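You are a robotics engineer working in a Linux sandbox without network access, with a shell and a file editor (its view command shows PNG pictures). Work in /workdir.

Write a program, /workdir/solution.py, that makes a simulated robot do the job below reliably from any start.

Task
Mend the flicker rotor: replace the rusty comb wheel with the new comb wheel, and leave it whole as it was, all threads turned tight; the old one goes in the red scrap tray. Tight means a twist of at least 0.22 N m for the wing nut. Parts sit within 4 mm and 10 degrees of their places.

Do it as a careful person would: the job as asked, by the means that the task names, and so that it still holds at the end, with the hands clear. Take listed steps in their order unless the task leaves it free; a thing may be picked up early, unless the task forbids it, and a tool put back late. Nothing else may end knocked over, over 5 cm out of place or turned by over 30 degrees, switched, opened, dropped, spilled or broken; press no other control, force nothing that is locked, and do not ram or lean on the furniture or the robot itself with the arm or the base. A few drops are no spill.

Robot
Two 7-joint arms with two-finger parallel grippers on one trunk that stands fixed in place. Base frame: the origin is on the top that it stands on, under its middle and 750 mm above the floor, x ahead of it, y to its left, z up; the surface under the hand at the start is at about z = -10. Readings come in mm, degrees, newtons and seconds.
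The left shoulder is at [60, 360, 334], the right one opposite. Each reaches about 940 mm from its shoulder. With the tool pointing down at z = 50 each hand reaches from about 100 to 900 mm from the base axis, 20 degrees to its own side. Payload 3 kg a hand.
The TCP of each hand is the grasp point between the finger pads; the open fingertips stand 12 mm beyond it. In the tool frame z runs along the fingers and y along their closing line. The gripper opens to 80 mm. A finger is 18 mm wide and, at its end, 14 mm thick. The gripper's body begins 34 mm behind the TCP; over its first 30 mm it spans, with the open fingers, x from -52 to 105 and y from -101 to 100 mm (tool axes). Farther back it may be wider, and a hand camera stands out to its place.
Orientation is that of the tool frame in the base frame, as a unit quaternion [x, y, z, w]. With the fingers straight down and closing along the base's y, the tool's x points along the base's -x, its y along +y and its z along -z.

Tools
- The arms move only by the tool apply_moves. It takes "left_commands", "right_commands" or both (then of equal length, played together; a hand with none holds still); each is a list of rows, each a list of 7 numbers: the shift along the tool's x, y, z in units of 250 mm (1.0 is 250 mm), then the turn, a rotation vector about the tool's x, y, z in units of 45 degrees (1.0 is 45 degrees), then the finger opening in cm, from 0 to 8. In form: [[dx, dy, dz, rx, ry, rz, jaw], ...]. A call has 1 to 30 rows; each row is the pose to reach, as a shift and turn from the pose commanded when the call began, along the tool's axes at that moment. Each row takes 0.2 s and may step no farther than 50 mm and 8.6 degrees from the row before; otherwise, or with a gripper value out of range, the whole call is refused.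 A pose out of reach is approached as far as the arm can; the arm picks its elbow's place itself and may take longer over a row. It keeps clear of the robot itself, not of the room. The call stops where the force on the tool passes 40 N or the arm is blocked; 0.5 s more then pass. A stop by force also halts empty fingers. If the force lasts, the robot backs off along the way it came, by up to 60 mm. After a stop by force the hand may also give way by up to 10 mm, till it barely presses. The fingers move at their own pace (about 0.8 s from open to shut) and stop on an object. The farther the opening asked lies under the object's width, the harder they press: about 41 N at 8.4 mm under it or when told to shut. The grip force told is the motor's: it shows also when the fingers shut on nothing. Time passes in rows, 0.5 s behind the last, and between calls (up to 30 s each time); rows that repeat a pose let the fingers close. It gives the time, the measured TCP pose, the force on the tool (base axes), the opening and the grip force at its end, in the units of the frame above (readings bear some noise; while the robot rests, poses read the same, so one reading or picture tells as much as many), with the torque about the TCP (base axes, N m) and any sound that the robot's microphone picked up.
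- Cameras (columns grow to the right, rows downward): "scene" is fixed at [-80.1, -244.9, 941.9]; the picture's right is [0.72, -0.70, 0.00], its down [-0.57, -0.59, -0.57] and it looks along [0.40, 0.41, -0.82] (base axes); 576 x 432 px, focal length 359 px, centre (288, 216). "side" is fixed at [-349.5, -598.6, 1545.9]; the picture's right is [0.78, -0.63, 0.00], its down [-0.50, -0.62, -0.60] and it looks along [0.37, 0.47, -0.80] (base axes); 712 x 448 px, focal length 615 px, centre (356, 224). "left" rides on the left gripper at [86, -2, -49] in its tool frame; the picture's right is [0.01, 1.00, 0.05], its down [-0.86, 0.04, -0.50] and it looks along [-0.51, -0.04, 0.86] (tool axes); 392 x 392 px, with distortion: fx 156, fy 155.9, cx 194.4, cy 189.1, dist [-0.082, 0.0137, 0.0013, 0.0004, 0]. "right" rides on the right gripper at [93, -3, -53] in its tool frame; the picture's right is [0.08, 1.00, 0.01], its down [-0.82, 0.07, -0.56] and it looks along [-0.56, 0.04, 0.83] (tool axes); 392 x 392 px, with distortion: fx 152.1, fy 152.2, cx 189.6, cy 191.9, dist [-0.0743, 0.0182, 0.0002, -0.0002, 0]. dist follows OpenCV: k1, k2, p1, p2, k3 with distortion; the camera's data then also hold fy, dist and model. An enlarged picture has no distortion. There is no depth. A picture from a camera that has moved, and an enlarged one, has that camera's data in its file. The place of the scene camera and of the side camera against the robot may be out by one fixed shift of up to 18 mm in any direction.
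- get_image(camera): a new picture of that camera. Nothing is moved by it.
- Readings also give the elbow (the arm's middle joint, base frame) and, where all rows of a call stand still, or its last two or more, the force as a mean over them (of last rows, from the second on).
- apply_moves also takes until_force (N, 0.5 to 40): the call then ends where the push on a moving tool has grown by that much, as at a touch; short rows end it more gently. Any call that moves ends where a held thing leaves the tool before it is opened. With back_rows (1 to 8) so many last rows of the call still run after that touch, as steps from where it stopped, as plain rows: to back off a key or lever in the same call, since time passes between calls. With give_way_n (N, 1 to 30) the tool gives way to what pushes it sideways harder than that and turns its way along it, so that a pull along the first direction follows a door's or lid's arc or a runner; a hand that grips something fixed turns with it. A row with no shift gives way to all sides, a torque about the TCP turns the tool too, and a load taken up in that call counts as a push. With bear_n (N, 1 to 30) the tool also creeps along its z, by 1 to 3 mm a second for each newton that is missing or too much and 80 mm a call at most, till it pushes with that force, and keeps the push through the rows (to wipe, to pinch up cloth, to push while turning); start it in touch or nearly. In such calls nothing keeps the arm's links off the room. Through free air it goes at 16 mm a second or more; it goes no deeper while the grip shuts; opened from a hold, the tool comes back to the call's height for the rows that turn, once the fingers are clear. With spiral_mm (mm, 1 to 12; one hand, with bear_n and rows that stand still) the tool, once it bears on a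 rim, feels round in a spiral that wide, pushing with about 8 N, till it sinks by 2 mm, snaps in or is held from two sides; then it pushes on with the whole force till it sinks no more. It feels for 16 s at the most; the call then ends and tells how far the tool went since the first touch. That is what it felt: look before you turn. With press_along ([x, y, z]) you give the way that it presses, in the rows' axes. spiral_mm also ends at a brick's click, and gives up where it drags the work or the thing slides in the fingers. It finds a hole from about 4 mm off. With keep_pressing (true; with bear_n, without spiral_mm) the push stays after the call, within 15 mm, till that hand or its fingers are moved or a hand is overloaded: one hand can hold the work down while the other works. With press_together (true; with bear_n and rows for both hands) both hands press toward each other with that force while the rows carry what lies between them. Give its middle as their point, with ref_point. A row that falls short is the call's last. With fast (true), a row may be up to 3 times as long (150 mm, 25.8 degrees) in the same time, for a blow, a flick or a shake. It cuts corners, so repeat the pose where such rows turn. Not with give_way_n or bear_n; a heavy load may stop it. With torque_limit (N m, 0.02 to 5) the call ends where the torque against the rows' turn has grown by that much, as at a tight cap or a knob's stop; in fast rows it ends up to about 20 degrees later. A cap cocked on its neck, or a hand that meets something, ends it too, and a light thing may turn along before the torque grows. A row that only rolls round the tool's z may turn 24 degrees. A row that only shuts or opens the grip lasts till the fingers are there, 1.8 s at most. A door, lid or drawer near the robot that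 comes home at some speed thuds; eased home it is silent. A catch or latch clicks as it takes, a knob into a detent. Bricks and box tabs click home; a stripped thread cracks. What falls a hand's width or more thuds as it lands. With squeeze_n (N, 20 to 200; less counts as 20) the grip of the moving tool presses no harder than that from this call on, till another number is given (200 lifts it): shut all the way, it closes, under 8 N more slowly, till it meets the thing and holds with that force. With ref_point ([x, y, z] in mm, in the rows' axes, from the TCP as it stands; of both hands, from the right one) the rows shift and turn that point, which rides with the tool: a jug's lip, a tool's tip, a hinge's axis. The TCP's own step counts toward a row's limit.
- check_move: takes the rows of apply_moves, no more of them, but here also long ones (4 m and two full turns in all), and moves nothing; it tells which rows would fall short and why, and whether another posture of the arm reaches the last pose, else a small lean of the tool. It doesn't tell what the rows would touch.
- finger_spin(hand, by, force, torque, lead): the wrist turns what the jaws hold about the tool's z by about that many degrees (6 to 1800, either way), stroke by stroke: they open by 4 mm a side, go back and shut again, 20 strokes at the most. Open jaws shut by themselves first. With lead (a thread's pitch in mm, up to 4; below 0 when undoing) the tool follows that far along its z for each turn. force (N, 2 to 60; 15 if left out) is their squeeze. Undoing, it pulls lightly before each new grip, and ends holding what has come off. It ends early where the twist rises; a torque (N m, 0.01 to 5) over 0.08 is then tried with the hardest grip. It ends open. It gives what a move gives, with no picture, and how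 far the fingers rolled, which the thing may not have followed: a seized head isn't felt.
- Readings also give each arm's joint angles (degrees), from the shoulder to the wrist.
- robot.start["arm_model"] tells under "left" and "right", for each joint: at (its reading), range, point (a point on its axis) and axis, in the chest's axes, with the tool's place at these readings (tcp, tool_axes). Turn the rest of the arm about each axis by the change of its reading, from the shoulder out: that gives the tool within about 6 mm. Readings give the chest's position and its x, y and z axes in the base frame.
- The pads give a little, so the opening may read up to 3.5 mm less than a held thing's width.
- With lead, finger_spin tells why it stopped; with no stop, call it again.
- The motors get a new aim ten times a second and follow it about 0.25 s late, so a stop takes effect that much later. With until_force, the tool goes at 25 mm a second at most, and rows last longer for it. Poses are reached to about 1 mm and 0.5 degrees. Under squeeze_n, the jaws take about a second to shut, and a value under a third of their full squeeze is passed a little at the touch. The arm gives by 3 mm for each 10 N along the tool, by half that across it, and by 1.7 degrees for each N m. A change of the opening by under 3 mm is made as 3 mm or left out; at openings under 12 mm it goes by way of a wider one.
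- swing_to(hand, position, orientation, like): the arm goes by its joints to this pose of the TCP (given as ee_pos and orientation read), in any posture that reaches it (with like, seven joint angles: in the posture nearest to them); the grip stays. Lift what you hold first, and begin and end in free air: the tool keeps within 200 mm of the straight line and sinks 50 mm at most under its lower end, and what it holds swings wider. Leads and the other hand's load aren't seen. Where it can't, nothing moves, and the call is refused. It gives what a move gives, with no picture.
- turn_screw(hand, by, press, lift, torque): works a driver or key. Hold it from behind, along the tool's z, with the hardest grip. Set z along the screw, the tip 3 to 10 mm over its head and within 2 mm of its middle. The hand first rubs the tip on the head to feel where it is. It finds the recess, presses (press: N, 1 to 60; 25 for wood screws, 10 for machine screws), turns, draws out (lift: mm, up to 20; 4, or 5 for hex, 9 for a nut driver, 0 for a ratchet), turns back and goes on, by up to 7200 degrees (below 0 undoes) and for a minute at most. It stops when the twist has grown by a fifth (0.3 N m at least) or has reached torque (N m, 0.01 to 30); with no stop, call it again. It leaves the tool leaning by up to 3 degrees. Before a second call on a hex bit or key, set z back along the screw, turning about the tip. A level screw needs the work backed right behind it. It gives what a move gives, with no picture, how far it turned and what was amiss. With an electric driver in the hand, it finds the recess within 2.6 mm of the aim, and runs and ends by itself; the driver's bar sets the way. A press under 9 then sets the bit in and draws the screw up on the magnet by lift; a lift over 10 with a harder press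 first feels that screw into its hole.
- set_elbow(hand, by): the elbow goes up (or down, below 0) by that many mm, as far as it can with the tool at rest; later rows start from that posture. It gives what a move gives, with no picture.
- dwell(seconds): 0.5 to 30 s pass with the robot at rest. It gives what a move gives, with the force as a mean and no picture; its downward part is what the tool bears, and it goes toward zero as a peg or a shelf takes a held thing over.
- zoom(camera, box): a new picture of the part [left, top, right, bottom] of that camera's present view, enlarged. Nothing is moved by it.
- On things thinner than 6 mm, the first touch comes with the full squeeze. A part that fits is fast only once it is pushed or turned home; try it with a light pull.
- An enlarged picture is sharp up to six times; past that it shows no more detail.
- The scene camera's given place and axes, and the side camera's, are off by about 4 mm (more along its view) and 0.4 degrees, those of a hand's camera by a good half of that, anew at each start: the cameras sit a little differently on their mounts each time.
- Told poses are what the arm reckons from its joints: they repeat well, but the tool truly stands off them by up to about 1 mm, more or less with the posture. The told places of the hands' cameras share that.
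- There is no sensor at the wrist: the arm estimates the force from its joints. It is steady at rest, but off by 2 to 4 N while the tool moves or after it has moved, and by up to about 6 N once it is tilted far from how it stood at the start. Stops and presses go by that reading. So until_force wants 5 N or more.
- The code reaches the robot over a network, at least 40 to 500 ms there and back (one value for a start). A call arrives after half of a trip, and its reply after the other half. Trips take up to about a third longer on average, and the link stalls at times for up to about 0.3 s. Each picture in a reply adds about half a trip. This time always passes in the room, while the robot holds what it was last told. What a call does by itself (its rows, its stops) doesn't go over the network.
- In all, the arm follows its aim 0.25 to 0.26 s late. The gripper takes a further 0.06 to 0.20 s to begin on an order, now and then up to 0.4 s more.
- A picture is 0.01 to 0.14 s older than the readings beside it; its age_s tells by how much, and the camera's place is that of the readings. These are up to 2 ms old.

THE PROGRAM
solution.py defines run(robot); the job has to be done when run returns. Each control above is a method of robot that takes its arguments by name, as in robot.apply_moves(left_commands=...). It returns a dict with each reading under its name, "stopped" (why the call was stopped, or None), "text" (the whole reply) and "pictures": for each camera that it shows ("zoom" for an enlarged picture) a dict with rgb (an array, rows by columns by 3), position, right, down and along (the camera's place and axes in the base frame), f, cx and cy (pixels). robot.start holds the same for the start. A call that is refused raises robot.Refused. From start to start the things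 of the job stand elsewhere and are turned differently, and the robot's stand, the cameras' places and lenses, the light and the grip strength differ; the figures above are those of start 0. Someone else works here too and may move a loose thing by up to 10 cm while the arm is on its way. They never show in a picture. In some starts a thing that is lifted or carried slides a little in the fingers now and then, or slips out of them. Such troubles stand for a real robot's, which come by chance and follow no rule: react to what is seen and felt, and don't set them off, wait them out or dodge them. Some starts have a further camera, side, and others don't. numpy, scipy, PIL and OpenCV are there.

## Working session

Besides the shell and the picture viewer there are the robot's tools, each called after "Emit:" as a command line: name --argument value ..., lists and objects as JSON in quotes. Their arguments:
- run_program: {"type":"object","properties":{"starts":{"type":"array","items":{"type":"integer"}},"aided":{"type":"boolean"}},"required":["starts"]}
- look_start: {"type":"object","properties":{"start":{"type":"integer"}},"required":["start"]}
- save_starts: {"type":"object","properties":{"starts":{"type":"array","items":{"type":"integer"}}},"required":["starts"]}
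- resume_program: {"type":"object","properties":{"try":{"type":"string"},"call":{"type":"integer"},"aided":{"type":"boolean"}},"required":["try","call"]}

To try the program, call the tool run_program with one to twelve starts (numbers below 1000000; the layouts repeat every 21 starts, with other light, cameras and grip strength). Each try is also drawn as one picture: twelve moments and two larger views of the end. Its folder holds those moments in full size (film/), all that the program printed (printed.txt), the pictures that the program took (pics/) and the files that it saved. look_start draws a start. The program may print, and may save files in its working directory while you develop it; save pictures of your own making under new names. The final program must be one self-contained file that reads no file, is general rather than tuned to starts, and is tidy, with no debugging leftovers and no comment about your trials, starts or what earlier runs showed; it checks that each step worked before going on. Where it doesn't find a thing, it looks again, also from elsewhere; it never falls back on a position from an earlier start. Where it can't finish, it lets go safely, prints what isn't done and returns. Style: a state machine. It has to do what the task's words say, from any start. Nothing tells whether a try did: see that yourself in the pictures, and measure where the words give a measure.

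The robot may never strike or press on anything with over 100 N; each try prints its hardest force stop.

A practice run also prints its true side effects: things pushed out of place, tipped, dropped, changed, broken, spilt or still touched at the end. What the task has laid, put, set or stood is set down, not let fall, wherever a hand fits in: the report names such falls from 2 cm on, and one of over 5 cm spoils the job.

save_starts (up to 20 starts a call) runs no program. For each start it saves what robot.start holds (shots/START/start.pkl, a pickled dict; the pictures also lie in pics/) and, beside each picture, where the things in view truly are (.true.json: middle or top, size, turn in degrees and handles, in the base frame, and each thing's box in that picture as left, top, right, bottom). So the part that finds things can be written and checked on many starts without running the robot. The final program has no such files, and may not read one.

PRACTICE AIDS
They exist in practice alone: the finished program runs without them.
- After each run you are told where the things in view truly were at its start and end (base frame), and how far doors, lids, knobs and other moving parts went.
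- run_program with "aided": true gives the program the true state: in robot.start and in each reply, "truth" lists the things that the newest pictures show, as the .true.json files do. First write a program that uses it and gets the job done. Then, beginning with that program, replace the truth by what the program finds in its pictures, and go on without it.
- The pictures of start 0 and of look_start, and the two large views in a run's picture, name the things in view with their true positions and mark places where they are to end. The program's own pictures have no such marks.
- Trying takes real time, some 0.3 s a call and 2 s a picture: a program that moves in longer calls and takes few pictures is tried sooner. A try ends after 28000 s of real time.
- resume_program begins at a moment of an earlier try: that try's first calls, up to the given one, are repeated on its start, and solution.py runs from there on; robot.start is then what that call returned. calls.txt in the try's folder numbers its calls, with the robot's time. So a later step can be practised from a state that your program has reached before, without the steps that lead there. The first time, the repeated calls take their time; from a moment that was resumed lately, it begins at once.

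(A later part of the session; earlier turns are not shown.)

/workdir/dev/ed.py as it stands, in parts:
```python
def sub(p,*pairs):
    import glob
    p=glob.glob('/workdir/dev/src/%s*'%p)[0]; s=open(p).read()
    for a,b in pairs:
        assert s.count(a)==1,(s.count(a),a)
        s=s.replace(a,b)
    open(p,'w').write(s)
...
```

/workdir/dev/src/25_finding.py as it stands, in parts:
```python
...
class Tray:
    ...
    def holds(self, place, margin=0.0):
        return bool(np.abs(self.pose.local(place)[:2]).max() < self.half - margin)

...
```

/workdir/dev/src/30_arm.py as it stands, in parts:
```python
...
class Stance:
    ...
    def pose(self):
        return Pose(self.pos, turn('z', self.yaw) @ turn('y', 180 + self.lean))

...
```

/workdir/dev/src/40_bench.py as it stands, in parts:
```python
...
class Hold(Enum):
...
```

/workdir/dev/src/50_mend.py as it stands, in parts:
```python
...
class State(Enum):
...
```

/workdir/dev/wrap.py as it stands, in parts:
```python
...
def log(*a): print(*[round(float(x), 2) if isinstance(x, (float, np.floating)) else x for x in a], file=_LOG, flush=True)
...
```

```bash
cd /workdir/dev && head -c 29000 src/50_mend.py
```

```text
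# ---------------------------------------------------------------- the job

SURVEY_PLACES = [(370, -250), (370, -20), (370, 210), (300, 100), (330, -130)]
ROTOR_VIEWS = [(20, 0, 80, 0), (110, 0, 80, 0), (200, 0, 80, 0), (240, 40, 80, 35),
               (70, -20, 75, -20), (70, 0, 90, -110)]       # yaw, lean, height over the top seat, shift ahead
LEANS = (0, -15, 20, 36, 48)
SLIDE = 12.0            # how far a part may slide down to its place where the hand has no room to follow it
NUT_JAW = 56.0          # clears the nut's wings
SNUG = 0.45             # the twist from which the nut is turned by small steps
TIGHT = 0.75            # the 0.22 N m asked for, the drag on the disc, and what the reading may be off
CLEAR_HEIGHT = 330.0
TRIES = 6


class State(Enum):
    MAKE_ROOM = auto()
    SURVEY = auto()
    MEASURE = auto()
    DECIDE = auto()
    UNSCREW = auto()
    TAKE_OFF = auto()
    PARK = auto()
    SCRAP = auto()
    SEARCH = auto()
    PICK_UP = auto()
    PUT_ON = auto()
    TIGHTEN = auto()
    INSPECT = auto()
    RECOVER = auto()
    GIVE_UP = auto()
    DONE = auto()


class Mend:
    """The state machine. Each state is the method of its name, which returns the next state."""

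    def __init__(self, robot):
        self.robot, self.arm = robot, Arm(robot)
        self.state = State.MAKE_ROOM
        self.bench = self.pilot = None
        self.overviews, self.crown = [], None
        self.rusty = self.nut = None
        self.rust = None        # the redness that parts the rusty wheel from the good ones
        self.goal = []          # the stack as it is to be
        self.part = None        # the part being dealt with
        self.scrapped = self.tight = False
        self.troubles, self.regrips, self.last_trouble = Counter(), Counter(), None

    def run(self):
        while self.state is not State.DONE:
            log('STATE', self.state.name, self.part and self.part.name)  #DBG
            try:
                self.state = getattr(self, self.state.name.lower())()
            except (Trouble, self.robot.Refused) as trouble:
                self.state = self.setback(trouble, State.RECOVER)

    def setback(self, trouble, remedy):
        """Counts a trouble. Gives the state that remedies it, unless it has come too often."""
        log('TROUBLE', self.state.name, trouble); print(self.state.name, self.part and self.part.name, ':', str(trouble)[:60])  #DBG
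        self.last_trouble = trouble
        self.troubles[self.state, self.part] += 1
        return remedy if self.troubles[self.state, self.part] < TRIES else State.GIVE_UP

    # ------------------------------------------------------------ states

    def make_room(self):
        """Lifts the right hand and puts the left arm aside."""
        self.arm.go(self.arm.stance.at_height(max(360, self.arm.stance.pos[2])))
        park_left_arm(self.robot)
        return State.SURVEY

    def survey(self):
        """Looks over the table from above and finds the rotor."""
        arm, found = self.arm, []
        self.overviews = []
        for k, (x, y) in enumerate(SURVEY_PLACES):
            arm.go(Stance(np.array([x, y, 340.0]), 0, 30))
            self.overviews.append(arm.look())
            view = arm.look(np.array([x - 70, y, 0]), 250)
            found += crown_sightings([view], upright([x - 70, y, TOP_SEAT - 5], 0, 1), range(0, 30, 5), 300)
            score, self.crown = max(found, key=lambda item: item[0], default=(0, None))
            if k >= 2 and score > CLEAR:
                log('crown', score, self.crown.pos)  #DBG
                return State.MEASURE
        raise Trouble('the rotor is not to be seen')

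    def measure(self):
        """Views the rotor from all round, which tells its place and size, the camera's mount and the rusty seat."""
        arm = self.arm
        arm.go(Stance(at_height(self.crown.pos, 340), 20))
        arm.go(Stance(self.crown.pos + 180 * UP, 20))
        views = [arm.look(self.crown.pos + 10 * UP, 70)]
        score, crown = crown_sightings(views, replace(self.crown, scale=1), range(0, 30, 3), 35)[0]
        if score < CLEAR:
            raise Trouble('the rotor is not where it seemed to be')
        rough = Bench(crown, Table(self.overviews, crown.pos[2] - TOP_SEAT, crown.pos))
        pilot = Pilot(arm, rough)
        for yaw, lean, height, ahead in ROTOR_VIEWS:
            stance = Stance(crown.pos + turn('z', yaw) @ [ahead, 0, height], yaw, lean)
            if pilot.headroom(stance, OPEN) > 15 and pilot.way_to(stance):
                pilot.travel(stance)
                views.append(arm.look(crown.pos + 10 * UP, 62))
        crown, views = calibrate(views, crown, arm.mount)
        for view in self.overviews:
            view.set_mount(arm.mount)
        log('crown', crown.pos, crown.yaw, crown.scale * 96, arm.mount, [round(v.score(CROWN, crown), 2) for v in views], truth('comb wheel'))  #DBG

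        bench = Bench(crown, Table(self.overviews, crown.pos[2] - TOP_SEAT * crown.scale, crown.pos))
        bench.tray, share = bench.table.find_tray(self.overviews)
        if share < 0.6:
            raise Trouble('the scrap tray is not to be seen')
        wheels = [part for part in bench.stack if part.kind is WHEEL]
        reds = [redness(views, part.seat, [p.seat for p in wheels[k + 1:]]) for k, part in enumerate(wheels)]
        log('reds', np.round(reds, 2).tolist(), 'tray', bench.tray.pose.pos, bench.tray.half, share)  #DBG
        if not max(reds) > np.median(reds) + 0.1:
            raise Trouble('no wheel looks rusty')
        self.rusty, self.nut = wheels[int(np.argmax(reds))], bench.stack[-1]
        self.rusty.name, self.rust = 'rusty wheel', (max(reds) + np.median(reds)) / 2
        guess = replace(crown, pos=at_height(crown.pos, bench.table.z))
        seen = [pose for score, pose in sightings(self.overviews, WHEEL.shape, variants(guess, range(0, 30, 6)), 500, 2)
                if score > CLEAR and apart(pose.pos, crown.pos) > BASE_R]
        log('new wheel', [p.pos for p in seen])  #DBG
        self.part = Part('new wheel', WHEEL, best_of(self.overviews, WHEEL.shape, seen or [guess]), self.rusty.seat)
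        bench.loose.append(self.part)
        self.goal = [self.part if part is self.rusty else part for part in bench.stack]
        self.bench, self.pilot = bench, Pilot(arm, bench)
        return State.DECIDE if seen else State.SEARCH

    def decide(self):
        """Picks the next step from where the parts are."""
        stack, held = self.bench.stack, self.pilot.held
        self.arm.unwind()
        if held:
            self.part = held
            return State.SCRAP if held is self.rusty else State.PARK if self.rusty in stack or held.hold is not Hold.PROPER else State.PUT_ON
        for self.part in self.bench.loose:
            if self.part is not self.rusty and self.part.pose.pos[2] > self.bench.table.z + 2:
                return State.PICK_UP
        if self.rusty in stack:
            self.part = stack[-1]
            return State.UNSCREW if self.part is self.nut else State.TAKE_OFF
        if stack != self.goal or not self.scrapped:
            self.part = self.goal[len(stack)] if self.scrapped else self.rusty
            return State.PICK_UP
        return State.INSPECT if self.tight else State.TIGHTEN

    def unscrew(self):
        """Undoes the nut by half turns, until a light pull lifts it."""
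        arm, (start, end) = self.arm, self.stroke_ends()
        grip = self.reach_for_nut(start + 45)
        for _ in range(24):
            self.shut_on(self.nut)
            if not arm.screw(end - grip.yaw):
                raise Trouble('the nut does not turn')
            grip = Stance(grip.pos + (end - grip.yaw) * PITCH / 360 * UP, end)
            if not arm.feel(grip.raised(8), shift=1, force=7):
                self.take(self.nut, upright(grip.pos - (12 + NUT.tip - 8) * UP, end, self.nut.seat.scale))
                self.draw_off()
                return State.DECIDE
            grip = self.swing_back(grip, start)
        raise Trouble('the nut does not come off')

    def take_off(self):
        """Draws the topmost part off the shaft, with the hand leaning where the stud is in its way."""
        part, pilot = self.part, self.pilot
        if part is self.rusty:
            self.look_for_tray()
        stance, _ = self.grip_for(part, {Hold.PROPER: (36, 48, 0) if part is self.rusty else (0, 36, 48)})
        pilot.travel(pilot.hover(stance).raised(15))
        view = self.arm.look(part.seat.pos + 8 * UP, 58)
        if not self.is_seated(part, view):
            raise Trouble(f'the {part.name} is not on its seat')
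        if part.kind is WHEEL and self.bench.shaft_yaw is None:
            self.bench.shaft_yaw = with_bore(view, part.seat).yaw
            log('shaft yaw', self.bench.shaft_yaw, truth('comb wheel'))  #DBG
        self.reach_down(stance)
        self.shut_on(part)
        self.take(part, part.seat)
        self.draw_off()
        return State.DECIDE

    def park(self):
        """Sets the held part down on a bare spot of the table."""
        part, pilot, table = self.part, self.pilot, self.bench.table
        for spot in self.bench.parking_spots(part):
            stance = pilot.choose([setting(pilot.grasp, spot, yaw) for yaw in YAWS], part.jaw, drop=3)
            if not stance:
                continue
            pilot.travel(stance.at_height(table.z + 160))
            if table.is_bare(self.arm.look(), spot, part.kind.radius + 12, self.held_pose(), part.kind):
                pilot.travel(pilot.hover(stance))
                if self.set_down(stance, 9):
                    return State.DECIDE if self.sight(part) else self.setback(f'the {part.name} does not stand', State.SEARCH)
            table.taken |= Plan.within(spot, part.kind.radius + 12)
        raise Trouble(f'there is no room for the {part.name}')

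    def scrap(self):
        """Sets the rusty wheel down in the middle of the tray."""
        pilot, bench = self.pilot, self.bench
        for _ in range(3):
            spot = bench.tray.pose.pos + Tray.FLOOR * UP
            stance = pilot.choose([setting(pilot.grasp, spot, yaw) for yaw in YAWS], self.rusty.jaw, drop=SLIDE)
            if not stance:
                self.regrips[self.rusty] += 1
                return self.setback('the tray is out of reach with this grip', State.PARK)
            pilot.travel(pilot.hover(stance).raised(20))
            tray, share = bench.table.find_tray([self.arm.look()], bench.tray.half, self.held_pose())
            log('tray', tray and tray.pose.pos - spot, share, truth('red scrap tray'))  #DBG
            if share > 0.08 and apart(tray.pose.pos, spot) < 12 and self.set_down(stance, 9):
                self.scrapped = self.sight(self.rusty)
                return State.DECIDE if self.scrapped else self.setback('the rusty wheel is not in the tray', State.SEARCH)
            self.look_for_tray()
        raise Trouble('the rusty wheel does not go into the tray')

    def search(self):
        """Looks for a loose part: round its last place from two sides, and then all over the table."""
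        part, z = self.part, self.bench.table.z
        near = at_height(part.pose.pos, z)
        far = sorted((np.array([x, y, z]) for x in (180, 400) for y in range(-440, 441, 220)), key=lambda p: apart(p, near))
        self.arm.jaw = OPEN
        for place, yaws in [(near, YAWS[:12]), (near, YAWS[14:]), *((place, YAWS) for place in far)]:
            view = self.pilot.view_of(place, 160, 290, yaws)
            for pose, close in self.suspects(part, view, place) if view else []:
                if self.examine(part, pose, close):
                    return State.DECIDE
        raise Trouble(f'the {part.name} is not to be found')

    def pick_up(self):
        """Takes up a loose part, after a last look from just above it."""
        part, pilot = self.part, self.pilot
        for _ in range(4):
            stance, lean = self.grip_for(part, self.holds_for(part))
            pilot.travel(pilot.hover(stance))
            if not self.sight(part):
                return self.setback(f'the {part.name} is not where it was', State.SEARCH)
            aimed = min(grips(part, lean), key=lambda other: abs(other.yaw - stance.yaw))
            if max(stance.off(aimed)) < 8:
                self.arm.go(pilot.hover(aimed).raised(-10))
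                self.reach_down(aimed)
                self.shut_on(part)
                self.take(part, part.gripped_pose)
                self.draw_off()
                return State.DECIDE if part.hold is Hold.PROPER else self.setback(f'the {part.name} lies badly', State.PARK)
        raise Trouble(f'the {part.name} does not stay in its place')

    def put_on(self):
        """Threads the held part on the shaft, as it is seen to lie in the fingers."""
        part, arm, pilot = self.part, self.arm, self.pilot
        for _ in range(3):
            stance = pilot.choose(self.seatings(part), part.jaw, drop=SLIDE)
            if not stance:
                self.regrips[part] += 1
                return self.setback('the shaft is out of reach with this grip', State.PARK)
            pilot.travel(pilot.hover(stance))
            self.measure_grasp()
            aimed = min(self.seatings(part), key=lambda other: abs(other.yaw - stance.yaw))
            if max(stance.off(aimed)) < 5:
                break
        clear = self.bench.stud_top[2] - part.seat.pos[2]
        arm.go(aimed.raised(clear + 10), 10)
        arm.go(aimed.raised(clear + 5), 5)
        if part.kind is NUT:
            arm.feel(aimed)
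            if arm.stance.pos[2] > aimed.pos[2] + clear - 3:
                arm.wriggle(3)
            self.start_nut()
        else:
            lack = max(0.0, 2 - pilot.headroom(aimed, part.jaw))
            self.thread_on(aimed.raised(lack + 1.5), 1.5 if lack > 2 else 5)
        self.let_go(part.seat.pos)
        if not self.is_seated(part, arm.look(part.seat.pos + 8 * UP, 58)):
            raise Trouble(f'the {part.name} has not gone home')
        self.bench.stack.append(part)
        return State.DECIDE

    def tighten(self):
        """Runs the nut down by half turns, the last ones slowly, until it bears the full twist."""
        arm, (end, start) = self.arm, self.stroke_ends()
        self.part, idle = self.nut, []
        grip = self.reach_for_nut(start - 45)
        seated = gripping(NUT, self.nut.seat, 0, 0).pos[2]
        for _ in range(24):
            idle.append(arm.twist)
            self.shut_on(self.nut)
            grip = Stance(at_height(grip.pos, max(seated - 1.2, grip.pos[2] + (end - grip.yaw) * PITCH / 360)), end)
            self.tight = self.turn_home(end, 15 if grip.pos[2] > seated + 0.3 else 3, np.median(idle))
            if self.tight:
                break
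            grip = self.swing_back(grip, arm.stance.yaw + 180)
        log('twist', arm.twist, np.median(idle), grip.pos[2] - seated)  #DBG
        arm.set_jaw(NUT_JAW)
        arm.go(self.pilot.hover(arm.stance).raised(15))
        return State.DECIDE if self.tight else self.setback('the nut does not get tight', State.TIGHTEN)

    def inspect(self):
        """Checks the rotor and the tray, and lifts the hand clear."""
        bench, self.part = self.bench, self.nut
        view = self.view_stud(self.arm.stance.yaw)
        nut = self.nut_on_stud(view)
        crowns = sightings([view], CROWN, variants(bench.crown, (-5, 0, 5)), 3, 1)
        log('final nut gap', nut and nut.pos - self.nut.seat.pos, [(s, p.pos - bench.crown.pos, p.yaw - bench.crown.yaw) for s, p in crowns])  #DBG
        if not nut or not any(score > FAINT for score, _ in crowns):
            raise Trouble('the rotor does not look whole')
        if nut.pos[2] > self.nut.seat.pos[2] + 2.5:
            self.tight = False
            return self.setback('the nut jams short of its seat', State.UNSCREW)
        self.part = self.rusty
        self.look_for_tray()
        self.scrapped = self.sight(self.rusty) and bench.tray.holds(self.rusty.pose.pos, 30)
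        if not self.scrapped:
            return self.setback('the rusty wheel is not in the tray', State.SEARCH)
        self.arm.go(self.arm.stance.at_height(CLEAR_HEIGHT))
        print('The rotor is mended and the rusty wheel lies in the scrap tray.')
        return State.DONE

    def recover(self):
        """Gets the hand clear after a trouble, and takes stock of the part that it was dealing with."""
        if self.bench is None:
            return State.SURVEY
        arm, pilot, bench, part = self.arm, self.pilot, self.bench, self.part
        if pilot.held and self.holds(part) and not arm.feel(pilot.hover(arm.stance), shift=5, force=25):
            return State.DECIDE
        arm.set_jaw(max(arm.width, part.jaw))
        if pilot.held:
            part.pose, pilot.held = upright(bench.ground(arm.stance.pos), 0, part.seat.scale), None
        arm.feel(pilot.hover(arm.stance), shift=5, force=25)
        if part in bench.stack[:-1] + bench.loose:
            return State.DECIDE
        seated = any(self.is_seated(part, self.view_stud(yaw, part)) for yaw in (arm.stance.yaw, np.mean(self.stroke_ends())))
        if part in bench.stack:
            bench.stack.remove(part)
        (bench.stack if seated else bench.loose).append(part)
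        return State.DECIDE if seated else State.SEARCH

    def give_up(self):
        """Sets down what the hand holds, lifts the hand clear, and tells what is left to do."""
        arm, failing = self.arm, suppress(Trouble, self.robot.Refused)
        with failing:
            if self.pilot and self.pilot.held:
                self.park()
        with failing:
            if self.pilot and self.pilot.held:
                arm.feel(arm.stance.at_height(self.bench.table.z))
        with failing:
            arm.set_jaw(max(arm.width, NUT_JAW))
            arm.feel(arm.stance.at_height(CLEAR_HEIGHT), shift=5, force=25)
        steps = {'scrapping the rusty wheel': self.scrapped,
                 'rebuilding the rotor with the new wheel': self.bench and self.bench.stack == self.goal,
                 'tightening the wing nut': self.tight}
        print(f'Giving up: {self.last_trouble}. Not done:', ', '.join(s for s in steps if not steps[s]) or 'the last check')
        return State.DONE

    # ------------------------------------------------------------ gripping and setting down

    def holds(self, part):
        if part.hold is Hold.PROPER:
            return abs(self.arm.width + 1 - part.width) < 3.5
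        return self.arm.width > EMPTY_BELOW

    def held_pose(self):
        return self.arm.tool.carry(self.pilot.grasp)

    def grip_for(self, part, holds):
        """The stance and lean for the first of the holds, each with its leans, that is to be had."""
        for part.hold, leans in holds.items():
            for lean in leans:
                stance = self.pilot.choose(grips(part, lean), part.jaw, but=part, drop=2)
                if stance:
                    self.arm.jaw = part.jaw
                    return stance, lean
        raise Trouble(f'the {part.name} is out of reach')

    def holds_for(self, part):
        """The holds and leans for a loose part. Where a lean has been of no use, the next one comes first."""
        if part.toppled:
            hold, leans = Hold.RIGHTING, (-10, 0, 30)
        elif part is self.rusty:
            hold, leans = Hold.PROPER, (36, 48, 20, 0, -15)
        else:
            hold, leans = Hold.PROPER, [lean for lean in LEANS if self.fits_on(part, lean)]
        return {hold: np.roll(leans, -self.regrips[part]), Hold.ANYHOW: (*LEANS, -28)}

    def fits_on(self, part, lean):
        """Whether a hand that leans so can bring the part near enough to its seat."""
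        stances = [gripping(part.kind, part.seat, yaw, lean) for yaw in YAWS[::3]]
        return max(self.pilot.headroom(stance, part.jaw) for stance in stances) > -SLIDE

    def reach_down(self, stance):
        """Lowers the open fingers round a part. If they just touch what it stands on, they come up a little."""
        if self.arm.feel(stance, shift=3):
            if self.arm.stance.pos[2] > stance.pos[2] + (8 if self.part.hold is Hold.ANYHOW else 3):
                self.arm.missed.append(self.pilot.hover(stance))
                raise Trouble('the fingers came down on something')
            self.arm.go(self.arm.stance.raised(1))

    def shut_on(self, part):
        self.arm.set_jaw(SHUT)
        if not self.holds(part):
            self.arm.set_jaw(SHUT)
        if not self.holds(part):
            raise Trouble(f'the fingers have not got the {part.name}')

    def take(self, part, pose):
        (self.bench.stack if part in self.bench.stack else self.bench.loose).remove(part)
        self.pilot.held, self.pilot.grasp = part, self.arm.tool.relative(pose)

    def draw_off(self):
        if self.arm.feel(self.pilot.hover(self.arm.stance), shift=5, force=28):
            raise Trouble(f'the {self.part.name} sticks')

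    def let_go(self, place):
        """Opens and lifts the hand off the held part, which is thought to settle upright at the place."""
        part, self.pilot.held = self.part, None
        jaw, part.pose = part.jaw, upright(place, self.held_pose().yaw, part.seat.scale)
        self.arm.set_jaw(jaw)
        self.arm.go(self.pilot.hover(self.arm.stance).raised(10), 15)

    def set_down(self, stance, leeway):
        """Lowers the held part until it rests, and lets go unless that is more than `leeway` too high."""
        lack = max(0.0, -self.pilot.headroom(stance, self.part.jaw))
        self.arm.go(self.pilot.hover(stance).raised(-8))
        self.arm.feel(stance.raised(lack if lack > 3 else -10), shift=3)
        log('set down', self.arm.stance.pos - stance.pos, lack)  #DBG
        if self.arm.stance.pos[2] > stance.pos[2] + lack + leeway:
            self.arm.go(self.pilot.hover(stance))
            return False
        self.bench.loose.append(self.part)
        self.let_go(self.bench.ground(self.held_pose().pos))
        return True

    # ------------------------------------------------------------ work on the shaft

    def seatings(self, part):
        """The stances in which the held part would be on its seat."""
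        grasp, yaws = self.pilot.grasp, YAWS
        if part.kind is WHEEL:
            askew = setting(grasp, part.seat.pos, 0).pose.carry(grasp).yaw - self.bench.shaft_yaw
            yaws = np.arange(-90, 361, 90) - wrap(askew, 90)
        elif part.kind is NUT:
            yaws = self.stroke_ends()[1] - np.array([0, 20, 40])
        return [setting(grasp, part.seat.pos, yaw) for yaw in yaws]

    def thread_on(self, depth, beyond):
        """Lowers the held part at least to this stance, and feels for the way where it lands on an edge."""
        arm = self.arm
        arm.feel(depth.raised(-beyond))
        for _ in range(4):
            log('thread_on', arm.stance.pos - depth.pos)  #DBG
            if arm.stance.pos[2] < depth.pos[2]:
                return
            arm.wriggle(3)
            if arm.stance.pos[2] > depth.pos[2]:
                arm.feel(arm.stance.at_height(depth.pos[2] - beyond))
        raise Trouble(f'the {self.part.name} does not go on')

    def start_nut(self):
        """Turns the nut half round on the stud while bearing on it, and checks that the thread has caught."""
        arm = self.arm
        here = arm.stance
        offset = (here.pos - self.nut.seat.pos) * [1, 1, 0]
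        for first in (0, 90):
            angles = -(first + np.arange(7.5, 91, 7.5))
            level = at_height(self.nut.seat.pos, arm.stance.pos[2])
            arm.bear([Stance(level + turn('z', a) @ offset, here.yaw + a, here.lean) for a in angles])
        if not arm.feel(arm.stance.raised(7), shift=1, force=7):
            raise Trouble('the thread has not caught')

    def turn_home(self, end, step, idle):
        """Turns the gripped nut to the right as far as the yaw `end`. Tells whether it came to bear the full twist."""
        arm = self.arm
        for _ in range(8):
            rest = arm.stance.yaw - end
            if rest > 3 and not arm.screw(-min(rest, 30 * step), step, torque_limit=SNUG):
                for _ in range(25):
                    arm.screw(-1)
                    if arm.twist - idle > TIGHT:
                        return True
        return False

    def stroke_ends(self):
        middle = np.mean(self.arm.yaw_range(self.bench.stud_top))
        return middle - 90, middle + 90

    def reach_for_nut(self, near_yaw):
        """Sees how the nut stands on the stud, and brings the open fingers down beside its boss."""
        pose = self.nut_on_stud(self.view_stud(near_yaw)) or self.nut_on_stud(self.view_stud(np.mean(self.stroke_ends())))
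        if not pose:
            raise Trouble('the nut is not to be seen on the stud')
        grip = gripping(NUT, self.nut.seat, near_yaw + wrap(pose.yaw - near_yaw, 180), 0)
        grip = grip.raised(pose.pos[2] - self.nut.seat.pos[2])
        self.arm.go(grip.at_height(self.bench.stud_top[2] + 40))
        self.reach_down(grip)
        return grip

    def swing_back(self, grip, yaw):
        """Opens, and rolls the hand round the nut to a new grip."""
        self.arm.set_jaw(NUT_JAW)
        if not self.arm.screw(yaw - grip.yaw):
            raise Trouble('the hand cannot turn round the nut')
        grip = replace(grip, yaw=yaw)
        self.arm.go(grip)
        return grip

    # ------------------------------------------------------------ looking

    def view_stud(self, yaw, part=None):
        """Takes the open hand over the stud, and gives a slanting view of a part's seat, or else of the nut's."""
        self.arm.jaw = NUT_JAW
        self.pilot.travel(Stance(self.bench.stud_top + 55 * UP, np.clip(yaw, *self.stroke_ends())))
        return self.arm.look((part or self.nut).seat.pos + 8 * UP, 58)

    def nut_on_stud(self, view):
        """The nut's pose on the stud, or None."""
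        seat = self.nut.seat
        found = [item for lift in (0, 3, 6) for item in
                 sightings([view], NUT.shape, variants(replace(seat, pos=seat.pos + lift * UP), range(0, 180, 6)), 4, 1)]
        score, pose = max(found, key=lambda item: item[0], default=(0, None))
        log('nut', score, pose and (on_axis(view, pose, seat).pos - seat.pos, round(pose.yaw)), truth('wing nut'))  #DBG
        return on_axis(view, pose, seat) if score > FAINT else None

    def is_seated(self, part, view):
        if part.kind is NUT:
            seated = bool(self.nut_on_stud(view))
        else:
            found = sightings([view], part.kind.shape, variants(part.seat, (-4, 0, 4)), 3, 1)
            log('seated', [(round(s, 2), p.pos - part.seat.pos, round(p.yaw - part.seat.yaw, 1)) for s, p in found])  #DBG
            seated = any(score > self.least_score(part) and apart(pose.pos, part.seat.pos) < 2.5 for score, pose in found)
        if seated:
            part.pose = part.seat
        return seated

    def least_score(self, part):
        """The rusty wheel lacks half of its tines."""
        return 0.2 if part is self.rusty else FAINT

    def suspects(self, part, view, place):
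        """What looks like the part in a wide view and in a closer one, as pairs of pose and close view."""
        kind, scale, found = part.kind, part.seat.scale, []
        rough = resting(view, kind, place, scale, 190, 4)
        if apart(place, part.seat.pos) < 150:
            rough += [item for spot, radius in self.bench.ledges() for item in resting(view, kind, spot, scale, radius, 2)]
        for score, pose in sorted(rough, key=lambda item: -item[0]):
            spot = at_height(pose.pos, kind.lowest(pose))
            if (score > 0.15 and len(found) < 4 and not self.is_another(part, pose)
                    and all(np.linalg.norm(pose.pos - other.pos) > 20 for _, other, _ in found)):
                close = self.arm.look(pose.pos, kind.radius + 25)
                found += [(*item, close) for item in resting(close, kind, spot, scale, 15, 1)[:1]]
                log('suspect', score, pose.pos, pose.tilt, '->', found and (round(found[-1][0], 2), found[-1][1].pos, round(found[-1][1].tilt)))  #DBG
        return [item[1:] for item in sorted(found, key=lambda item: -item[0]) if item[0] > self.least_score(part)]

    def examine(self, part, pose, close):
        """Views a suspect from two more sides. If it is the part, notes how it lies."""
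        kind = part.kind
        views = [close, *filter(None, (self.pilot.view_of(pose.pos, kind.radius + 30, 180, yaws, (-10, 50, 15))
                                       for yaws in (YAWS[:12], YAWS[15:])))]
        pose = triangulate(views, kind.shape, pose)
        scores = [view.score(kind.shape, pose) for view in views]
        log('examine', np.round(scores, 2).tolist(), pose.pos, 'tilt', pose.tilt, 'yaw', pose.yaw, 'low', kind.lowest(pose) - self.bench.table.z)  #DBG
        if np.mean(sorted(scores)[-2:]) < self.least_score(part) + 0.08 or self.is_anoth
```

```bash
cd /workdir/dev && tail -c +29001 src/50_mend.py; echo ------; cat build.py; echo -----; cat wrap.py; echo ------; cat x4.py; echo -----; cat ed.py; echo ----; cat lib.py; echo; echo ----; cat sv.py
```

```text
er(part, pose):
            return False
        if kind is WHEEL:
            pose = with_bore(close, pose)
            if (redness(views, pose, []) > self.rust) != (part is self.rusty):
                return False
        ground = self.bench.ground(pose.pos)
        part.pose = upright(ground, pose.yaw, pose.scale) if pose.tilt < 4 and pose.pos[2] < ground[2] + 2 else pose
        return True

    def is_another(self, part, pose):
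        others = [other for other in self.bench.stack + self.bench.loose if other is not part]
        return any(np.linalg.norm(pose.pos - other.pose.pos) < 11 for other in others)

    def sight(self, part):
        """Whether a loose part lies about where it is thought to, seen from where the hand is. Notes its pose."""
        view = self.arm.look(part.pose.pos, 62)
        turns = (0,) if part.toppled else np.arange(0, part.kind.period or 1, 3 if part.kind is WHEEL else 7.5)
        for score, pose in sightings([view], part.kind.shape, variants(part.pose, turns), 20):
            log('sight', score, pose.pos, pose.yaw, 'from', part.pose.pos)  #DBG
            if score > self.least_score(part) + 0.08 and not self.is_another(part, pose):
                part.pose = with_bore(view, pose) if part.kind is WHEEL else pose
                return True
        return False

    def measure_grasp(self):
        """Sees how the held part lies in the fingers now."""
        expected = self.held_pose()
        score, pose = in_fingers(self.arm.look(expected.pos + 6 * UP, 58), self.part.kind, expected)
        log('grasp', self.part.name, score, np.round(self.arm.tool.rot.T @ (pose.pos - expected.pos), 2).tolist(), 'yaw', pose.yaw - expected.yaw, 'tilt', pose.tilt, 'y', self.arm.tool.local(pose.pos)[1])  #DBG
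        if score < FAINT:
            raise Trouble(f'the {self.part.name} is not to be seen in the fingers')
        self.pilot.grasp = self.arm.tool.relative(pose)

    def look_for_tray(self):
        """Sees where the tray stands now."""
        bench, pilot = self.bench, self.pilot
        for distance in (290, 380):
            view = pilot.view_of(bench.tray.pose.pos, 240, distance)
            if not view:
                continue
            tray, share = bench.table.find_tray([view], bench.tray.half, pilot.held and self.held_pose())
            log('tray', tray and tray.pose.pos, share, truth('red scrap tray'))  #DBG
            if share > 0.6:
                bench.tray = tray
                return
        raise Trouble('the scrap tray is not to be seen')


def run(robot):
    Mend(robot).run()
------
import sys, glob
mode = sys.argv[1]
s = ''.join(open(f).read() for f in sorted(glob.glob('/workdir/dev/src/*.py')))
if mode == 'final':
    s = ''.join(l for l in s.splitlines(True) if '#DBG' not in l).rstrip() + '\n'
else:
    s += ''.join(open(f).read() for f in sys.argv[2:]) + open('/workdir/dev/wrap.py').read()
compile(s, 'solution.py', 'exec')
open('/workdir/solution.py', 'w').write(s); print(len(s.splitlines()), 'lines')
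-----

# ---- development wrapper
import pickle as _pk, time as _time, traceback as _tb
np.set_printoptions(precision=1, suppress=True, linewidth=200)
_LOG = open('log.txt', 'w')
def log(*a): print(*[round(float(x), 2) if isinstance(x, (float, np.floating)) else x for x in a], file=_LOG, flush=True)
TRUTH = []
def truth(name): return [(t['centre'], t['yaw'], t['tilt'], t['foot_top_z'][0]) for t in TRUTH if t['name'] == name and 'centre' in t]
class _Spy:
    def __init__(s, robot): s.r, s.start, s.Refused, s.n, s.k, s.last = robot, robot.start, robot.Refused, 0, 0, robot.start; TRUTH[:] = robot.start.get('truth') or []
    def __getattr__(s, name):
        def call(**kw):
            s.n += 1
            r = getattr(s.r, name)(**kw)
            opts = {k: (np.round(v, 2).tolist() if not isinstance(v, str) else v) for k, v in kw.items() if not k.endswith('commands') and k != 'camera'}
            if name == 'check_move':
                if 'every row' not in r['text']: log('   ', s.n, 'check', r['text'][:170].replace('\n', ' '))
                return r
            if 'right_ee_pos' in r: s.last = r
            if r.get('pictures'):
                s.k += 1; TRUTH[:] = r.get('truth') or []
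                _pk.dump(dict(picture=list(r['pictures'].values())[0], truth=r.get('truth'), **{k: s.last['right_'+k] for k in ('ee_pos', 'orientation', 'width')}), open('v%03d.pkl' % s.k, 'wb'))
                log('   ', s.n, name, 'v%03d' % s.k, opts)
            else:
                R = Rotation.from_quat(r['right_orientation']).as_matrix()
                extra = [l.split('; the commanded pose')[0].replace('(right hand): the force on the tool changed by as much as was asked', 'TOUCH')[:260] for l in r['text'].split('\n') if not l.startswith(('left', 'right', 'chest', 'time_s', 'stops so', 'head'))]
                log('   ', s.n, name[:5], len(kw.get('right_commands', [])), opts or '', 't', r['time_s'], np.array(r['right_ee_pos']), 'yaw %.1f lean %.1f' % ((bearing(R[:, 1])-90+70) % 360-70, bearing([-R[2, 2], R[2, 0]])),
                    'F', np.array(r['right_ft_force']), 'Tz', r['right_ft_torque'][2], 'w', r['right_width'], *extra)
            return r
        return call
_run = run
def run(robot):
    t = _time.time(), _time.process_time()
    try: _run(_Spy(robot))
    except Exception as e: log(_tb.format_exc()); print('CRASH', repr(e))
    finally: log('real', _time.time()-t[0], 'cpu', _time.process_time()-t[1])
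------

# dev harness: lets parts fall on purpose, to practise the recovery
import random
_rng = random.Random(SEED)
_put_on, _set = Mend.put_on, Mend.setback
_left = Counter(DROPS)
def _drop(self, orig):
    part, pilot, arm = self.part, self.pilot, self.arm
    if _left[part.name] <= 0 or part.hold is not Hold.PROPER:
        if STOP and sum(_left.values()) <= 0 and part.hold is Hold.PROPER: print('all drops recovered'); return State.GIVE_UP
        return orig(self)
    _left[part.name] -= 1
    self.troubles.clear()
    r = _rng.uniform(*RADII); a = _rng.uniform(-140, -40)
    place = self.bench.stud_top + turn('z', a) @ [r, 0, 36]
    here = arm.stance
    pilot.travel(pilot.choose([Stance(place, y, here.lean) for y in YAWS], 40, drop=30) or Stance(place, 90, here.lean))
    goal = replace(arm.stance, pos=arm.stance.pos + turn('z', a) @ [_rng.choice([-1, 1]) * 80, 0, 0])
    rows = arm._rows(arm.stance.steps_to(goal, 20, 8))
    for row in rows: row[6] = (part.width + 8) / 10
    arm.reply = arm.robot.apply_moves(right_commands=rows); arm.jaw = part.width + 8
    arm.reply = arm.robot.dwell(seconds=2)
    arm.look()
    name = {WHEEL: 'comb wheel', SPACER: 'brass spacer', DISC: 'end disc', NUT: 'wing nut'}[part.kind] if part is not self.rusty else 'rusty comb wheel'
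    t = [x for x in truth(name) if all(np.linalg.norm(np.array(x[0]) - o.pose.pos - [0, 0, 7]) > 9 for o in self.bench.stack + self.bench.loose)]
    msg = ('DROP', part.name, round(r), [(x[0], 'tilt', x[2], 'r', round(apart(x[0], part.seat.pos)), 'h', round(x[3] - self.bench.table.z)) for x in t])
    log(*msg); print(*msg)
    return State.RECOVER
for _n in ('put_on', 'park', 'scrap'):
    setattr(Mend, _n, (lambda o: lambda self: _drop(self, o) if self.state is not State.GIVE_UP else o(self))(getattr(Mend, _n)))
_dec = Mend.decide
def _decide(self):
    if not self.pilot.held and self.part in self.bench.loose and getattr(self, 'fell', None) is self.part: return State.PICK_UP
    if self.pilot.held and self.pilot.held.hold is Hold.PROPER: self.fell = self.part if _left[self.part.name] > 0 else None
    return _dec(self)
Mend.decide = _decide
-----
def sub(p,*pairs):
    import glob
    p=glob.glob('/workdir/dev/src/%s*'%p)[0]; s=open(p).read()
    for a,b in pairs:
        assert s.count(a)==1,(s.count(a),a)
        s=s.replace(a,b)
    open(p,'w').write(s)
def fn(p,name,new):
    """replaces a whole def"""
    import glob,re
    p=glob.glob('/workdir/dev/src/%s*'%p)[0]; L=open(p).read().split('\n')
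    i=[k for k,l in enumerate(L) if re.match(r'\s*def %s\('%name,l)]; assert len(i)>=1,name; i=i[0]
    ind=len(L[i])-len(L[i].lstrip()); j=i+1
    while j<len(L) and (not L[j].strip() or len(L[j])-len(L[j].lstrip())>ind): j+=1
    while not L[j-1].strip(): j-=1
    if not new: j+=1
    open(p,'w').write('\n'.join(L[:i]+(new.strip('\n').split('\n') if new else [])+L[j:]))
----
import glob, pickle, sys, re, time
import numpy as np
np.set_printoptions(precision=2, suppress=True, linewidth=170)
exec(''.join(open(f).read() for f in sorted(glob.glob('/workdir/dev/src/*.py'))))
from mont import mont
def draw(v, items, k=2):
    im = cv2.resize(np.clip(v.rgb*min(2.0, 110/v.rgb.mean()),0,255).astype(np.uint8), None, fx=k, fy=k, interpolation=cv2.INTER_CUBIC)
    m = cv2.resize(v.open.astype(np.uint8), None, fx=k, fy=k); cs,_ = cv2.findContours(1-m, cv2.RETR_LIST, cv2.CHAIN_APPROX_NONE); cv2.drawContours(im, cs, -1, (0,120,255), 1)
    for sh, po in items:
        for p in v.outline(sh, po)[1]: cv2.circle(im, tuple(np.rint(np.clip((p+.5)*k-.5,-999,9999)).astype(int)), 1, (0,255,0), -1)
    return im
def oldview(run, name, idx, mount=np.zeros(6)):
    """pictures of the exploring runs: tool pose from the printed line"""
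    p = pickle.load(open(f'/workdir/runs/{run}/{name}.pkl','rb'))
    best=None
    for l in open(f'/workdir/runs/{run}/printed.txt'):
        m = re.search(r'\| t [\d.]+ \[(.*?)\] yaw (\S+) z \[(.*?)\].* w ([\d.]+)', l)
        if not m: continue
        pos = np.array(m.group(1).split(), float); z = np.array(m.group(3).split(), float)/57.3; z = np.array([*z, -np.sqrt(1-z@z)])
        a = np.radians(float(m.group(2))); x = -np.array([np.cos(a), np.sin(a), 0]); x[2] = -(x@z)/z[2]; x /= np.linalg.norm(x)
        tool = Pose(pos, np.stack([x, np.cross(z, x), z], 1))
        e = np.linalg.norm(tool.local(p['position'])-[90,0,-51])
        if best is None or e<best[0]: best=(e,tool,float(m.group(4)))
    return View(p, best[1], best[2], mount)
def load(run, k, mount=np.zeros(6)):
    d = pickle.load(open(f'/workdir/runs/{run}/v{k:03d}.pkl','rb'))
    v = View(d['picture'], Pose(np.array(d['ee_pos'],float), Rotation.from_quat(d['orientation']).as_matrix()), d['width'], mount); v.truth = d['truth'] or []
    return v
def runs(*pat): return [f.split('/')[-1] for p in pat for f in sorted(glob.glob(f'/workdir/runs/{p}_start*'), key=lambda f:int(f.split('start')[-1]))]
def log(*a): pass
def calib(run):
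    l=[l for l in open(f'/workdir/runs/{run}/log.txt') if l.startswith('crown [')][-1]
    m=re.match(r'crown \[(.*?)\] (\S+) (\S+) \[(.*?)\]',l)
    return upright(np.array(m[1].split(),float),float(m[2]),float(m[3])/96), np.array(m[4].split(),float)
def after(run, text):
    t=open(f'/workdir/runs/{run}/log.txt').read(); t=t[t.index(text):]
    return int(re.search(r' v(\d\d\d)',t)[1])

----
import sys
from lib import *
r=sys.argv[1]; ks=[int(k) for k in sys.argv[4:]]
ims=[]
for k in ks:
    im=load(r,k).rgb.astype(np.uint8).copy(); cv2.putText(im,str(k),(3,16),0,.6,(255,255,0),2); ims.append(im)
mont(ims,cols=int(sys.argv[2]),sz=int(sys.argv[3]))
```

```bash
cd /workdir/dev && cat > /tmp/e.py <<'EOF'
import sys; sys.path.insert(0,'/workdir/dev')
from ed import *
sub('50',
("""        for self.part in self.bench.loose:
            if self.part is not self.rusty and self.part.pose.pos[2] > self.bench.table.z + 2:
                return State.PICK_UP
""","""        strays = [part for part in self.bench.loose if part is not self.rusty and part.pose.pos[2] > self.bench.table.z + 2]
        if strays:
            self.part = strays[0]
            return State.PICK_UP
"""),
("""            return State.SCRAP if held is self.rusty else State.PARK if self.rusty in stack or held.hold is not Hold.PROPER else State.PUT_ON
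""","""            if held is self.rusty:
                return State.SCRAP
            return State.PUT_ON if held.hold is Hold.PROPER and held is self.next_on() else State.PARK
"""),
("""            self.part = self.goal[len(stack)] if self.scrapped else self.rusty
""","""            self.part = self.next_on() if self.scrapped else self.rusty
"""),
("""        for part.hold, leans in holds.items():
            for lean in leans:
""","""        for hold, leans in holds.items():
            part.hold = hold
            for lean in leans:
"""),
("""    def seatings(self, part):
""","""    def next_on(self):
        \"\"\"The part that goes on the shaft next; None while the rusty wheel is on it, or when it is full.\"\"\"
        missing = self.goal[len(self.bench.stack):]
        return missing[0] if missing and self.rusty not in self.bench.stack else None

    def seatings(self, part):
"""),
("""        while self.state is not State.DONE:
            log(""","""        steps = 0
        while self.state is not State.DONE:
            steps += 1
            if steps > MOST_STEPS:
                self.state = State.GIVE_UP
            log("""),
("TRIES = 6\n","TRIES = 6                # for one step with one part\nMOST_STEPS = 400\n"),
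)
EOF
python3 /tmp/e.py && python3 build.py dev
```

```text
1715 lines
```

Emit:
run_program --starts '[15]' --aided true

```text
start 15: the program ran to its end; ended at 647 s after 403 calls; force stops 0; side effects: none; picture: runs/025_start15/film.png
truly, at the start (base frame, mm): comb wheel middle [274.0, -15.0, 58.0], turned -101.0 degrees; comb wheel middle [255.0, 259.0, -2.0], turned 115.0 degrees; comb wheel middle [274.0, -15.0, 113.0], turned -101.0 degrees; end disc middle [274.0, -15.0, 124.0], turned -101.0 degrees; wing nut middle [274.0, -15.0, 139.0], turned 109.0 degrees; rusty comb wheel middle [274.0, -15.0, 85.0], turned -101.0 degrees; red scrap tray inside top [190.0, -218.0, -6.0], turned -106.0 degrees; leaflet middle [529.0, 59.0, 120.0], turned -109.0 degrees; flicker case middle [638.0, 472.0, 99.0], turned -117.0 degrees
truly, at the end (base frame, mm): comb wheel middle [274.0, -15.0, 57.0], turned -102.0 degrees; comb wheel middle [274.0, -15.0, 85.0], turned 75.0 degrees; comb wheel middle [274.0, -15.0, 112.0], turned -106.0 degrees; end disc middle [273.0, -15.0, 123.0], turned -112.0 degrees; wing nut middle [274.0, -15.0, 137.0], turned 112.0 degrees; rusty comb wheel middle [192.0, -220.0, 2.0], turned -175.0 degrees; red scrap tray inside top [190.0, -218.0, -6.0], turned -106.0 degrees; red scrap tray middle [190.0, -218.0, 5.0], turned -106.0 degrees
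The rotor is mended and the rusty wheel lies in the scrap tray.
```

Emit:
run_program --starts '[5,6,9,10,11,18]' --aided true

```text
start 5: the program ran to its end; ended at 799 s after 504 calls; force stops 0; side effects: none; picture: runs/026_start5/film.png
truly, at the start (base frame, mm): comb wheel middle [335.0, -36.0, 58.0], turned -95.0 degrees; brass spacer middle [335.0, -36.0, 72.0], turned -95.0 degrees; comb wheel middle [221.0, 105.0, 0.0], turned 52.0 degrees; brass spacer middle [335.0, -36.0, 100.0], turned -95.0 degrees; comb wheel middle [335.0, -36.0, 113.0], turned -95.0 degrees; end disc middle [335.0, -36.0, 124.0], turned -95.0 degrees; wing nut middle [335.0, -36.0, 138.0], turned 166.0 degrees; rusty comb wheel middle [335.0, -36.0, 86.0], turned -95.0 degrees; red scrap tray inside top [245.0, -247.0, -4.0], turned -124.0 degrees; leaflet middle [571.0, -41.0, 133.0], turned -82.0 degrees; red scrap tray middle [245.0, -247.0, 7.0], turned -124.0 degrees
truly, at the end (base frame, mm): comb wheel middle [335.0, -36.0, 58.0], turned -98.0 degrees; brass spacer middle [335.0, -36.0, 72.0], turned -98.0 degrees; comb wheel middle [335.0, -36.0, 85.0], turned 82.0 degrees; comb wheel middle [335.0, -36.0, 113.0], turned -101.0 degrees; end disc middle [334.0, -36.0, 123.0], turned -135.0 degrees; wing nut middle [335.0, -36.0, 137.0], turned -124.0 degrees; rusty comb wheel middle [244.0, -247.0, 4.0], turned -171.0 degrees; red scrap tray inside top [245.0, -247.0, -4.0], turned -124.0 degrees; red scrap tray middle [245.0, -247.0, 7.0], turned -124.0 degrees; leaflet middle [571.0, -41.0, 133.0], turned -82.0 degrees
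PICK_UP new wheel : the new wheel is not where it was
PUT_ON new wheel : the fingers are empty
The rotor is mended and the rusty wheel lies in the scrap tray.

start 6: the program ran to its end; ended at 647 s after 447 calls; force stops 0; side effects: none; picture: runs/026_start6/film.png
truly, at the start (base frame, mm): comb wheel middle [316.0, -33.0, 59.0], turned -76.0 degrees; brass spacer middle [316.0, -33.0, 73.0], turned -76.0 degrees; comb wheel middle [243.0, 166.0, -1.0], turned -13.0 degrees; brass spacer middle [316.0, -33.0, 100.0], turned -76.0 degrees; comb wheel middle [316.0, -33.0, 114.0], turned -76.0 degrees; end disc middle [316.0, -33.0, 125.0], turned -76.0 degrees; wing nut middle [316.0, -33.0, 139.0], turned -76.0 degrees; rusty comb wheel middle [316.0, -33.0, 86.0], turned -76.0 degrees; red scrap tray inside top [336.0, -367.0, -4.0], turned -98.0 degrees; leaflet middle [579.0, 7.0, 114.0], turned -89.0 degrees; red scrap tray middle [336.0, -367.0, 7.0], turned -98.0 degrees
truly, at the end (base frame, mm): comb wheel middle [316.0, -33.0, 59.0], turned -77.0 degrees; brass spacer middle [316.0, -33.0, 72.0], turned -77.0 degrees; comb wheel middle [316.0, -33.0, 86.0], turned 11.0 degrees; comb wheel middle [316.0, -33.0, 114.0], turned -81.0 degrees; end disc middle [316.0, -33.0, 124.0], turned -163.0 degrees; wing nut middle [316.0, -33.0, 138.0], turned -74.0 degrees; rusty comb wheel middle [337.0, -372.0, 4.0], turned -120.0 degrees; red scrap tray inside top [336.0, -367.0, -4.0], turned -98.0 degrees; red scrap tray middle [336.0, -367.0, 7.0], turned -98.0 degrees
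The rotor is mended and the rusty wheel lies in the scrap tray.

start 9: the program ran to its end; ended at 693 s after 489 calls; force stops 0; side effects: none; picture: runs/026_start9/film.png
truly, at the start (base frame, mm): comb wheel middle [306.0, 44.0, 54.0], turned -102.0 degrees; brass spacer middle [306.0, 44.0, 67.0], turned -102.0 degrees; comb wheel middle [342.0, 294.0, -2.0], turned 1.0 degrees; brass spacer middle [306.0, 44.0, 93.0], turned -102.0 degrees; comb wheel middle [306.0, 44.0, 106.0], turned -102.0 degrees; end disc middle [306.0, 44.0, 117.0], turned -102.0 degrees; wing nut middle [306.0, 44.0, 130.0], turned 110.0 degrees; rusty comb wheel middle [306.0, 44.0, 80.0], turned -102.0 degrees; red scrap tray inside top [191.0, -149.0, -5.0], turned -90.0 degrees; leaflet middle [574.0, 91.0, 114.0], turned -111.0 degrees; flicker case middle [673.0, 452.0, 97.0], turned -105.0 degrees
truly, at the end (base frame, mm): comb wheel middle [306.0, 44.0, 54.0], turned -103.0 degrees; brass spacer middle [306.0, 44.0, 67.0], turned -103.0 degrees; comb wheel middle [306.0, 44.0, 80.0], turned -15.0 degrees; brass spacer middle [307.0, 43.0, 93.0], turned -103.0 degrees; comb wheel middle [306.0, 44.0, 106.0], turned -109.0 degrees; end disc middle [306.0, 45.0, 116.0], turned -120.0 degrees; wing nut middle [306.0, 44.0, 129.0], turned -139.0 degrees; rusty comb wheel middle [192.0, -148.0, 2.0], turned -89.0 degrees; red scrap tray inside top [191.0, -149.0, -5.0], turned -90.0 degrees; red scrap tray middle [191.0, -149.0, 6.0], turned -90.0 degrees
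DECIDE wing nut : it found no way there; nothing moved
DECIDE wing nut : it found no way there; nothing moved
DECIDE wing nut : it found no way there; nothing moved
DECIDE wing nut : it found no way there; nothing moved
PUT_ON top wheel : the fingers are empty
The rotor is mended and the rusty wheel lies in the scrap tray.

start 10: the program ran to its end; ended at 690 s after 451 calls; force stops 1, the hardest at 112 N; side effects: none; picture: runs/026_start10/film.png
truly, at the start (base frame, mm): comb wheel middle [315.0, -46.0, 60.0], turned -92.0 degrees; comb wheel middle [336.0, 236.0, 5.0], turned -103.0 degrees; comb wheel middle [315.0, -46.0, 112.0], turned -92.0 degrees; end disc middle [315.0, -46.0, 122.0], turned -92.0 degrees; wing nut middle [315.0, -46.0, 136.0], turned 5.0 degrees; rusty comb wheel middle [315.0, -46.0, 86.0], turned -92.0 degrees; red scrap tray inside top [270.0, -299.0, 1.0], turned -48.0 degrees; leaflet middle [547.0, -145.0, 129.0], turned -94.0 degrees; red scrap tray middle [270.0, -299.0, 12.0], turned -48.0 degrees
truly, at the end (base frame, mm): comb wheel middle [315.0, -46.0, 60.0], turned -94.0 degrees; comb wheel middle [315.0, -46.0, 86.0], turned -97.0 degrees; comb wheel middle [315.0, -46.0, 111.0], turned -100.0 degrees; end disc middle [314.0, -46.0, 121.0], turned -126.0 degrees; wing nut middle [315.0, -46.0, 134.0], turned -162.0 degrees; rusty comb wheel middle [268.0, -301.0, 9.0], turned 175.0 degrees; red scrap tray inside top [270.0, -299.0, 1.0], turned -48.0 degrees; red scrap tray middle [270.0, -299.0, 12.0], turned -48.0 degrees; leaflet middle [547.0, -145.0, 129.0], turned -94.0 degrees
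PARK top wheel : the fingers are empty
The rotor is mended and the rusty wheel lies in the scrap tray.

start 11: the program ran to its end; ended at 606 s after 398 calls; force stops 0; side effects: none; picture: runs/026_start11/film.png
truly, at the start (base frame, mm): comb wheel middle [298.0, 179.0, 64.0], turned -87.0 degrees; comb wheel middle [312.0, 292.0, 6.0], turned -104.0 degrees; comb wheel middle [298.0, 179.0, 118.0], turned -87.0 degrees; end disc middle [298.0, 179.0, 129.0], turned -87.0 degrees; wing nut middle [298.0, 179.0, 143.0], turned -69.0 degrees; rusty comb wheel middle [298.0, 179.0, 91.0], turned -87.0 degrees; red scrap tray inside top [259.0, -202.0, 2.0], turned -130.0 degrees; leaflet middle [541.0, 162.0, 131.0], turned -88.0 degrees
truly, at the end (base frame, mm): comb wheel middle [297.0, 179.0, 64.0], turned -88.0 degrees; comb wheel middle [297.0, 178.0, 91.0], turned -88.0 degrees; comb wheel middle [298.0, 179.0, 117.0], turned -93.0 degrees; end disc middle [298.0, 178.0, 128.0], turned -102.0 degrees; wing nut middle [298.0, 179.0, 141.0], turned -150.0 degrees; rusty comb wheel middle [260.0, -200.0, 10.0], turned -102.0 degrees; red scrap tray inside top [259.0, -202.0, 2.0], turned -130.0 degrees; red scrap tray middle [259.0, -202.0, 13.0], turned -130.0 degrees
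The rotor is mended and the rusty wheel lies in the scrap tray.

start 18: the program ran to its end; ended at 731 s after 474 calls; force stops 0; side effects: none; picture: runs/026_start18/film.png
truly, at the start (base frame, mm): comb wheel middle [309.0, 103.0, 58.0], turned -88.0 degrees; brass spacer middle [309.0, 103.0, 71.0], turned -88.0 degrees; comb wheel middle [261.0, 204.0, 0.0], turned 154.0 degrees; brass spacer middle [309.0, 103.0, 98.0], turned -88.0 degrees; comb wheel middle [309.0, 103.0, 112.0], turned -88.0 degrees; end disc middle [309.0, 103.0, 122.0], turned -88.0 degrees; wing nut middle [309.0, 103.0, 137.0], turned 84.0 degrees; rusty comb wheel middle [309.0, 103.0, 85.0], turned -88.0 degrees; red scrap tray inside top [183.0, -133.0, -4.0], turned -88.0 degrees; leaflet middle [550.0, 195.0, 122.0], turned -72.0 degrees; flicker case middle [559.0, 616.0, 99.0], turned -33.0 degrees
truly, at the end (base frame, mm): comb wheel middle [308.0, 103.0, 58.0], turned -89.0 degrees; brass spacer middle [308.0, 103.0, 71.0], turned -89.0 degrees; comb wheel middle [309.0, 103.0, 84.0], turned 178.0 degrees; brass spacer middle [309.0, 103.0, 98.0], turned -101.0 degrees; comb wheel middle [309.0, 103.0, 111.0], turned -94.0 degrees; end disc middle [308.0, 104.0, 122.0], turned -113.0 degrees; wing nut middle [309.0, 103.0, 135.0], turned -178.0 degrees; rusty comb wheel middle [183.0, -133.0, 4.0], turned -71.0 degrees; red scrap tray inside top [183.0, -133.0, -4.0], turned -88.0 degrees; red scrap tray middle [183.0, -133.0, 7.0], turned -88.0 degrees
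PICK_UP new wheel : the fingers are empty
The rotor is mended and the rusty wheel lies in the scrap tray.
```

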